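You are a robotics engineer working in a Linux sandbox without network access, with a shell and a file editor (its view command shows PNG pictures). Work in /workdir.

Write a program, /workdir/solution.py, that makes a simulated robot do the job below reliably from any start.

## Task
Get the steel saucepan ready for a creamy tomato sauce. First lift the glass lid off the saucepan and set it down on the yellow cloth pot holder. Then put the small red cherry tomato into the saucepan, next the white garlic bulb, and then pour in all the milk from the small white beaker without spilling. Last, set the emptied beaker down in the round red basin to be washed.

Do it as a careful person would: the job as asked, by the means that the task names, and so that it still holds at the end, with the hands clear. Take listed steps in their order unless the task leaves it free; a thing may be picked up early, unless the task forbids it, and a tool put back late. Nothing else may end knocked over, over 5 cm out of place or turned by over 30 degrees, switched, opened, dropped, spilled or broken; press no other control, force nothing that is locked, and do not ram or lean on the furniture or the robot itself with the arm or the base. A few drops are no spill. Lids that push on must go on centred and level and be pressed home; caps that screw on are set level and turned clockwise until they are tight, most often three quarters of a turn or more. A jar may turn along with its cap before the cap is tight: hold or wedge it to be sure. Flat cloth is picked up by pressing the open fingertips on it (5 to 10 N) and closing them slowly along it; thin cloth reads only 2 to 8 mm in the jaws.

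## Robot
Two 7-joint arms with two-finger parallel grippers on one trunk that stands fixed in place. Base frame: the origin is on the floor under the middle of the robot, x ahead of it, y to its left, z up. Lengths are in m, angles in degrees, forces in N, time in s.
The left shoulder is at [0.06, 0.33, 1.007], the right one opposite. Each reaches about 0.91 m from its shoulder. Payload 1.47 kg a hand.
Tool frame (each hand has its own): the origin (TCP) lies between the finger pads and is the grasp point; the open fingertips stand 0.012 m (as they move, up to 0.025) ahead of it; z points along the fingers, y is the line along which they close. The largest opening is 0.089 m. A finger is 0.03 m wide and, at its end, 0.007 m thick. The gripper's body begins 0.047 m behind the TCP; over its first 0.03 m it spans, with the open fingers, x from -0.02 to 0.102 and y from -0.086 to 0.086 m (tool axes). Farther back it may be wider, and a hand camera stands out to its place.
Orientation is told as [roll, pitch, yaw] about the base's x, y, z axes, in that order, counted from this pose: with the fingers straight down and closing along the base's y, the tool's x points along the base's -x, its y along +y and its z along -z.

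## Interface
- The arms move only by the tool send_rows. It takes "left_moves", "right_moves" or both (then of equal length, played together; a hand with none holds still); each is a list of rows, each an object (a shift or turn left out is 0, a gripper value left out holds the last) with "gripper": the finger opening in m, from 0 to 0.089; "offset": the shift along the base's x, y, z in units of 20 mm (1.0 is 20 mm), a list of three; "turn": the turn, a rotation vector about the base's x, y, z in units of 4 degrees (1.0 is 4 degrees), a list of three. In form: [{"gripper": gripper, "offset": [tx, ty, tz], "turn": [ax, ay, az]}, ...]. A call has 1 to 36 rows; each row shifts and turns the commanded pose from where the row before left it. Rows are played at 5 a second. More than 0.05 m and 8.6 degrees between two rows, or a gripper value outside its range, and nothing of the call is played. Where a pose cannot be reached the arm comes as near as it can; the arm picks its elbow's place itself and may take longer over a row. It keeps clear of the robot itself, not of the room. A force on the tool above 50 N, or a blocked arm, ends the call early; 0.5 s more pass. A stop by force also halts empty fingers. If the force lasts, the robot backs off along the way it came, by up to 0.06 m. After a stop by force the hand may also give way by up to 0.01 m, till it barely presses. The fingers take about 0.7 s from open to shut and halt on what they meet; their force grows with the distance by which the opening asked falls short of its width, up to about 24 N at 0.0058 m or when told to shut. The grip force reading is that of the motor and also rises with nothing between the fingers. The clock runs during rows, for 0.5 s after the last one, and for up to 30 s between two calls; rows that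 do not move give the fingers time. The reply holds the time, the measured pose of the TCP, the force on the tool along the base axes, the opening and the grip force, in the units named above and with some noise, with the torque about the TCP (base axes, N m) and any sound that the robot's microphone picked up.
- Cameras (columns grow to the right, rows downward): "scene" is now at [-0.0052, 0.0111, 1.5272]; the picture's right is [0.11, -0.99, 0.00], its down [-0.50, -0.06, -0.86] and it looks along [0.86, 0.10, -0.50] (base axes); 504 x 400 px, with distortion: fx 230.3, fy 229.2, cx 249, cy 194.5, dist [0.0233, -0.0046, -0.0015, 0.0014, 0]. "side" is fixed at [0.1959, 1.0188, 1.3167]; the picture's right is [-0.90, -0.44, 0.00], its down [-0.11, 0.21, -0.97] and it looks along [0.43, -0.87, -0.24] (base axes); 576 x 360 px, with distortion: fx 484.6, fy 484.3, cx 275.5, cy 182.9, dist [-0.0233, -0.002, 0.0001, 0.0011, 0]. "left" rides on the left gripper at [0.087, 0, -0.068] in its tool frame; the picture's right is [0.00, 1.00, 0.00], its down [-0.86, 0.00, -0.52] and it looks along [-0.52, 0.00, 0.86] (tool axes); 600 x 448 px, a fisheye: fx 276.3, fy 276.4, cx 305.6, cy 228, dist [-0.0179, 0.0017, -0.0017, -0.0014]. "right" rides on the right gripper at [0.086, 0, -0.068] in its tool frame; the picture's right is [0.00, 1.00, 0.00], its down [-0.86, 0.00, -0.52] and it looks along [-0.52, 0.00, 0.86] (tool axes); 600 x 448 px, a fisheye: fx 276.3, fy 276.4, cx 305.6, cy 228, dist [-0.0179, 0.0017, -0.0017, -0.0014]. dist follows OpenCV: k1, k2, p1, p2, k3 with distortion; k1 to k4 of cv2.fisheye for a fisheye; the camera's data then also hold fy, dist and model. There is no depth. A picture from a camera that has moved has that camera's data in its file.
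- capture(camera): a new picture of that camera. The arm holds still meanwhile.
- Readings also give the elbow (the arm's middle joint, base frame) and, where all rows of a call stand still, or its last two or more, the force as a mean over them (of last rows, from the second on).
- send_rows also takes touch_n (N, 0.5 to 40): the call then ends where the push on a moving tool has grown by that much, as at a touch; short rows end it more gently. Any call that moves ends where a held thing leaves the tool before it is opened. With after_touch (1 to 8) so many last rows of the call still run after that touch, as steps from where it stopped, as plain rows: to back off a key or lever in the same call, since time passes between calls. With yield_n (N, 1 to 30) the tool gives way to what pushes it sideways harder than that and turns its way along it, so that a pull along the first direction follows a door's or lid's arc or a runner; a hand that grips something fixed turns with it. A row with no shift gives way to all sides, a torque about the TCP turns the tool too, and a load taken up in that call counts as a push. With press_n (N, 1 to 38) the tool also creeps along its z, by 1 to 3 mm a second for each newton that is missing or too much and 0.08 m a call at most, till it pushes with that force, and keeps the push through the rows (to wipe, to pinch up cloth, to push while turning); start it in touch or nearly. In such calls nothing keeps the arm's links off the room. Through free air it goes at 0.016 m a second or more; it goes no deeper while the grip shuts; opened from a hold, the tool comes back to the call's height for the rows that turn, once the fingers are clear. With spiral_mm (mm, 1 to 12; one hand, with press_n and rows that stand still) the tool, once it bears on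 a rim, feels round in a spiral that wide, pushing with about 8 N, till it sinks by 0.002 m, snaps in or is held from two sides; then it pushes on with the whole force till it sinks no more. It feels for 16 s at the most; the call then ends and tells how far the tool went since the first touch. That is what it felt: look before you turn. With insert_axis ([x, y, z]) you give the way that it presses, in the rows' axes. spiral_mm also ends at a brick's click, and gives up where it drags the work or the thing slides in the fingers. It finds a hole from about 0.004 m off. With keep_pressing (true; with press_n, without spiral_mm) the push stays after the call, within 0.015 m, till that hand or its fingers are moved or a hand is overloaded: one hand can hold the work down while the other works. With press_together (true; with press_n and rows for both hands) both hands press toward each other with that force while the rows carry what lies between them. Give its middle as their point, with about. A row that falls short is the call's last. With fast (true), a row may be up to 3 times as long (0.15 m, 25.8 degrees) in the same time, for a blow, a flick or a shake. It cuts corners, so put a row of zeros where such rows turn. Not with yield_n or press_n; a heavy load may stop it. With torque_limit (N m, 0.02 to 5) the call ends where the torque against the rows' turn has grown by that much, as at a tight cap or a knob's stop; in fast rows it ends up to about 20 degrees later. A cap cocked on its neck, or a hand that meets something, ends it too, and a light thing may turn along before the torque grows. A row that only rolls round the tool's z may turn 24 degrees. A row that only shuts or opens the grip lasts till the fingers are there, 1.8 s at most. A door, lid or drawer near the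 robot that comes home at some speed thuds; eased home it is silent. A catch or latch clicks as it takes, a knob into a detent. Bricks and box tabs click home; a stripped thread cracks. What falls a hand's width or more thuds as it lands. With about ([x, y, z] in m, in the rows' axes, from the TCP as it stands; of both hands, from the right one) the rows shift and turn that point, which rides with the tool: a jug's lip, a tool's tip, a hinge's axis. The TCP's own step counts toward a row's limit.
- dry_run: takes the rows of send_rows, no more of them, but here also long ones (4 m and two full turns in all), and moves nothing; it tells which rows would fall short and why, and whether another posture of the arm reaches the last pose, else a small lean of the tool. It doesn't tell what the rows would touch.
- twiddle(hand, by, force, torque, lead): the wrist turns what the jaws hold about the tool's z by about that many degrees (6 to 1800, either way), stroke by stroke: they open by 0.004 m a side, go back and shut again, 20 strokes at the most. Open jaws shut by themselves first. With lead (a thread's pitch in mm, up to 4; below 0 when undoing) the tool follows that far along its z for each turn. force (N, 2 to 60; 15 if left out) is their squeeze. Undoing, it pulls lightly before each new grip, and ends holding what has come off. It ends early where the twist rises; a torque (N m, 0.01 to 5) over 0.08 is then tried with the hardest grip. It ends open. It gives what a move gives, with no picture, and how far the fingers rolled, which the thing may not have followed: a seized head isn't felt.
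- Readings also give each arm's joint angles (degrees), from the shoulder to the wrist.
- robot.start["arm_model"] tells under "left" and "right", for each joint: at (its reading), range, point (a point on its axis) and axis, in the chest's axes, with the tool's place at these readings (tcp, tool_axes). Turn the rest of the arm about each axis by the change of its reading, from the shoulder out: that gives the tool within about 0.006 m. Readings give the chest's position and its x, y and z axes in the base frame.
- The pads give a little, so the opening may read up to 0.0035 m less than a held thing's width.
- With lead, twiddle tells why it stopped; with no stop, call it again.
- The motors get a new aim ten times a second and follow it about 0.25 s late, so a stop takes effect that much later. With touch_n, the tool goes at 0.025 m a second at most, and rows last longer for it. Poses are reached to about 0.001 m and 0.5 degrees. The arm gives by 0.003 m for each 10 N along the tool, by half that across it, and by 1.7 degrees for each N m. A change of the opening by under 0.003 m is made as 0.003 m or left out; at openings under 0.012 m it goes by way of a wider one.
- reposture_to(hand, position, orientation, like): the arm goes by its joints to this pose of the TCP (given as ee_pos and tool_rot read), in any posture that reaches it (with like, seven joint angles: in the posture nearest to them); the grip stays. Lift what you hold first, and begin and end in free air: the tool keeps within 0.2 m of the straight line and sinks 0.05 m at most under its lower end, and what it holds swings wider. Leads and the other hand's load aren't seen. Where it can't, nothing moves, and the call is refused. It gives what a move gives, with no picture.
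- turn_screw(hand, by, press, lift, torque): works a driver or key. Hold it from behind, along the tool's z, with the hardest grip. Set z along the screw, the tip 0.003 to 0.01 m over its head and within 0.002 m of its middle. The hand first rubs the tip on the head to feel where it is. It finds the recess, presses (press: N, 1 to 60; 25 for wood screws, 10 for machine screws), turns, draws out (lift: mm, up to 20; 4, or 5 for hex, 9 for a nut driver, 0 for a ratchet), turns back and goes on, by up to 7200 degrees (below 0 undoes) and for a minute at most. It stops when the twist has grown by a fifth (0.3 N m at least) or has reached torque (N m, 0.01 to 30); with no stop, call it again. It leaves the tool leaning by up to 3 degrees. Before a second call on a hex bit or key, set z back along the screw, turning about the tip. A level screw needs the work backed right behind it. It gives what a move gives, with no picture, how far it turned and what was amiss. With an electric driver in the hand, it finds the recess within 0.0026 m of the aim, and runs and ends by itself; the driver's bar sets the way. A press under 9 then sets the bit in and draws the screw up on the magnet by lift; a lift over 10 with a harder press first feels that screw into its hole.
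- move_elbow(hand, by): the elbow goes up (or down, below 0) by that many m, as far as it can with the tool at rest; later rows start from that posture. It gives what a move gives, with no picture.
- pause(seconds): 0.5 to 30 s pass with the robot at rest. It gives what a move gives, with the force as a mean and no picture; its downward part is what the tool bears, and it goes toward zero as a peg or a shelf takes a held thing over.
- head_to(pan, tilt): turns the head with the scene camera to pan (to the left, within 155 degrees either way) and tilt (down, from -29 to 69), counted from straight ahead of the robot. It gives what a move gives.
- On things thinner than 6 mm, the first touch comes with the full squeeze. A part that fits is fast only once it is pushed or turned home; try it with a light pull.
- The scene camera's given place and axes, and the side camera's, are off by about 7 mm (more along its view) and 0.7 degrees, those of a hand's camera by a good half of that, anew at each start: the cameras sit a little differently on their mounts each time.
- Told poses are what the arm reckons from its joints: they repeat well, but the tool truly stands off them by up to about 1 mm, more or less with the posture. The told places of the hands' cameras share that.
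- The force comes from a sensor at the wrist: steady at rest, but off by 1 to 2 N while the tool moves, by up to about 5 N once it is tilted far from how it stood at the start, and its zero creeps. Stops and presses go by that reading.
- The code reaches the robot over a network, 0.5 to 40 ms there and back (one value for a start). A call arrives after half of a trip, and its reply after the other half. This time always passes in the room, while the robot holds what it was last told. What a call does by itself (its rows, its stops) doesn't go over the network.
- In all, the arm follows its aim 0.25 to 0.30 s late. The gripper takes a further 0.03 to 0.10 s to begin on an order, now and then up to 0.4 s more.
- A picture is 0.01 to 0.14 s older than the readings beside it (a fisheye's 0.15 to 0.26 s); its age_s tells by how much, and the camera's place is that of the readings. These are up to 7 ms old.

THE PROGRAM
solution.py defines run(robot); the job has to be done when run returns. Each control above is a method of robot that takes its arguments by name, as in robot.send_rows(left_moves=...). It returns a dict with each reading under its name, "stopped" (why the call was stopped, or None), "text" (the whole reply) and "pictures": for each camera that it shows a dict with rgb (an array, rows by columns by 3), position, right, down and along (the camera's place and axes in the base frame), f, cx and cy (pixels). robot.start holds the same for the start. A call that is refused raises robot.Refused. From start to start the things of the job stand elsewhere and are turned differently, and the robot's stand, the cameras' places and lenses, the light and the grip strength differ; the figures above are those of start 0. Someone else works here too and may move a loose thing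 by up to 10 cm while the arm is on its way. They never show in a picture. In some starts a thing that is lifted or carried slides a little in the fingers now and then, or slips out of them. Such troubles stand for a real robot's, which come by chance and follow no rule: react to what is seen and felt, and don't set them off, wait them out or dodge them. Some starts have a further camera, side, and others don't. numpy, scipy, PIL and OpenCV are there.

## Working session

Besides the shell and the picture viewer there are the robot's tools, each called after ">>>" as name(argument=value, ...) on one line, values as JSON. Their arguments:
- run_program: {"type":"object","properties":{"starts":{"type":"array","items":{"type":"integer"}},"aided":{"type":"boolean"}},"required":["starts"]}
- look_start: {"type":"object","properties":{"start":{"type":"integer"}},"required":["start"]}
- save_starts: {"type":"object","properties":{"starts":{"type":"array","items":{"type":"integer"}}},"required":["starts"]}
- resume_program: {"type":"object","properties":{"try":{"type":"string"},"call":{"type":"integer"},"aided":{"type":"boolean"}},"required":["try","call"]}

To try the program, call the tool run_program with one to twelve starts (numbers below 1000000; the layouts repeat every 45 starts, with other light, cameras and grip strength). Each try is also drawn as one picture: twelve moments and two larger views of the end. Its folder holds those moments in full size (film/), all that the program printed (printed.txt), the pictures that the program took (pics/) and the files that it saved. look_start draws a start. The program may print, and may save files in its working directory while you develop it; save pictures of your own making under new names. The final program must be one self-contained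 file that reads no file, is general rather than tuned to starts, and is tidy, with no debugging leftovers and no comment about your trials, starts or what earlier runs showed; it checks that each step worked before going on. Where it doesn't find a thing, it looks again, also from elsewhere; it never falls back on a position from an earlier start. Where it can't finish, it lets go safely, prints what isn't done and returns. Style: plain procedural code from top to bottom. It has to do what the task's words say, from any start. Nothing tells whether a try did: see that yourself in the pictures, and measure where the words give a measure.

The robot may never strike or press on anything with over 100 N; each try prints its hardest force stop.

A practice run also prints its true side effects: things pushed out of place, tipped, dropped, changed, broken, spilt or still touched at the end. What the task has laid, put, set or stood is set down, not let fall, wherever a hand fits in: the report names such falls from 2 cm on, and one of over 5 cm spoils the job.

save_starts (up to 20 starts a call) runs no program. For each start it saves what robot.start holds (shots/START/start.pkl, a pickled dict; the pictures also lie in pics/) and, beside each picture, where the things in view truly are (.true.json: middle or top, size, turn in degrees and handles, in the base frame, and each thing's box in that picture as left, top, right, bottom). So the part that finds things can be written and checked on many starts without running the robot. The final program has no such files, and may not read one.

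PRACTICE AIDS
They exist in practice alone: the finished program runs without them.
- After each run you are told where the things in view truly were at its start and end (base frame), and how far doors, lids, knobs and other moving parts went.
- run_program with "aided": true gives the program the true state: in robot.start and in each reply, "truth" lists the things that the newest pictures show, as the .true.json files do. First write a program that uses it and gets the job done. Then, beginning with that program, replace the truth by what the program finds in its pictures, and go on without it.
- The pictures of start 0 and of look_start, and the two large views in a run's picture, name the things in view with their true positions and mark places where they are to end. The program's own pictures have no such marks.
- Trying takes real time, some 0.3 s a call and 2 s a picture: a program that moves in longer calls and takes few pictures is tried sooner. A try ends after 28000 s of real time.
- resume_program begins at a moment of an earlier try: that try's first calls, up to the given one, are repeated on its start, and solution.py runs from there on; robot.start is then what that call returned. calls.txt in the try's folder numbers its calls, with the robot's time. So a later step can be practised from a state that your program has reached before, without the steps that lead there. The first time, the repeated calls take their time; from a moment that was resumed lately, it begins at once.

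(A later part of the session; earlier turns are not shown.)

View /tmp/m1.png

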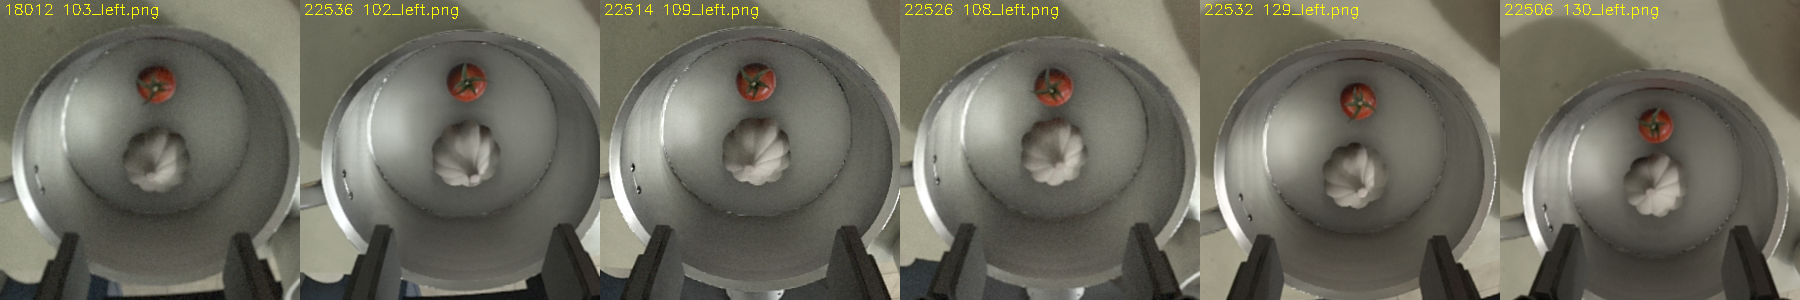

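```bash
cd /workdir && for d in runs/00[4-7]_*; do echo "$d: $(wc -l < $d/calls.txt) calls, $(wc -l < $d/solution.py) lines, truth mentions $(grep -c truth $d/solution.py)"; done; head -15 runs/004_start0/solution.py | cut -c1-120; cmp solution.py runs/033_start22543/solution.py && echo "final = tested"
```

```text
runs/004_start0: 7 calls, 33 lines, truth mentions 0
runs/005_start0: 33 calls, 44 lines, truth mentions 0
runs/006_start0: 31 calls, 84 lines, truth mentions 0
runs/007_start0: 16 calls, 737 lines, truth mentions 7
import numpy as np, time
from scipy.spatial.transform import Rotation as Rot
R0=np.diag([-1.,1,-1])
def pose(r,h):
    return np.array(r[h+'_ee_pos']), Rot.from_euler('xyz',r[h+'_tool_rot'],degrees=True).as_matrix()@R0
def ori(az,pitch,roll=0):
    # pitch 90 = straight down
    return Rot.from_euler('z',az,degrees=True).as_matrix()@Rot.from_euler('y',-(90-pitch),degrees=True).as_matrix()@R0@R
def rows(r,h,p,R,g=None):
    p0,Ra=pose(r,h)
    d=np.array(p)-p0; w=np.degrees(Rot.from_matrix(R@Ra.T).as_rotvec())
    n=int(max(1,np.ceil(np.linalg.norm(d)/0.03),np.ceil(np.linalg.norm(w)/7)))
    return [dict(offset=list(d/n/0.02),turn=list(w/n/4),**({} if g is None else {'gripper':g})) for _ in range(n)]
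def show(r):
    print(r['text']); print({k:(list(v) if k=='pictures' else type(v).__name__) for k,v in r.items()}); print()
final = tested
```

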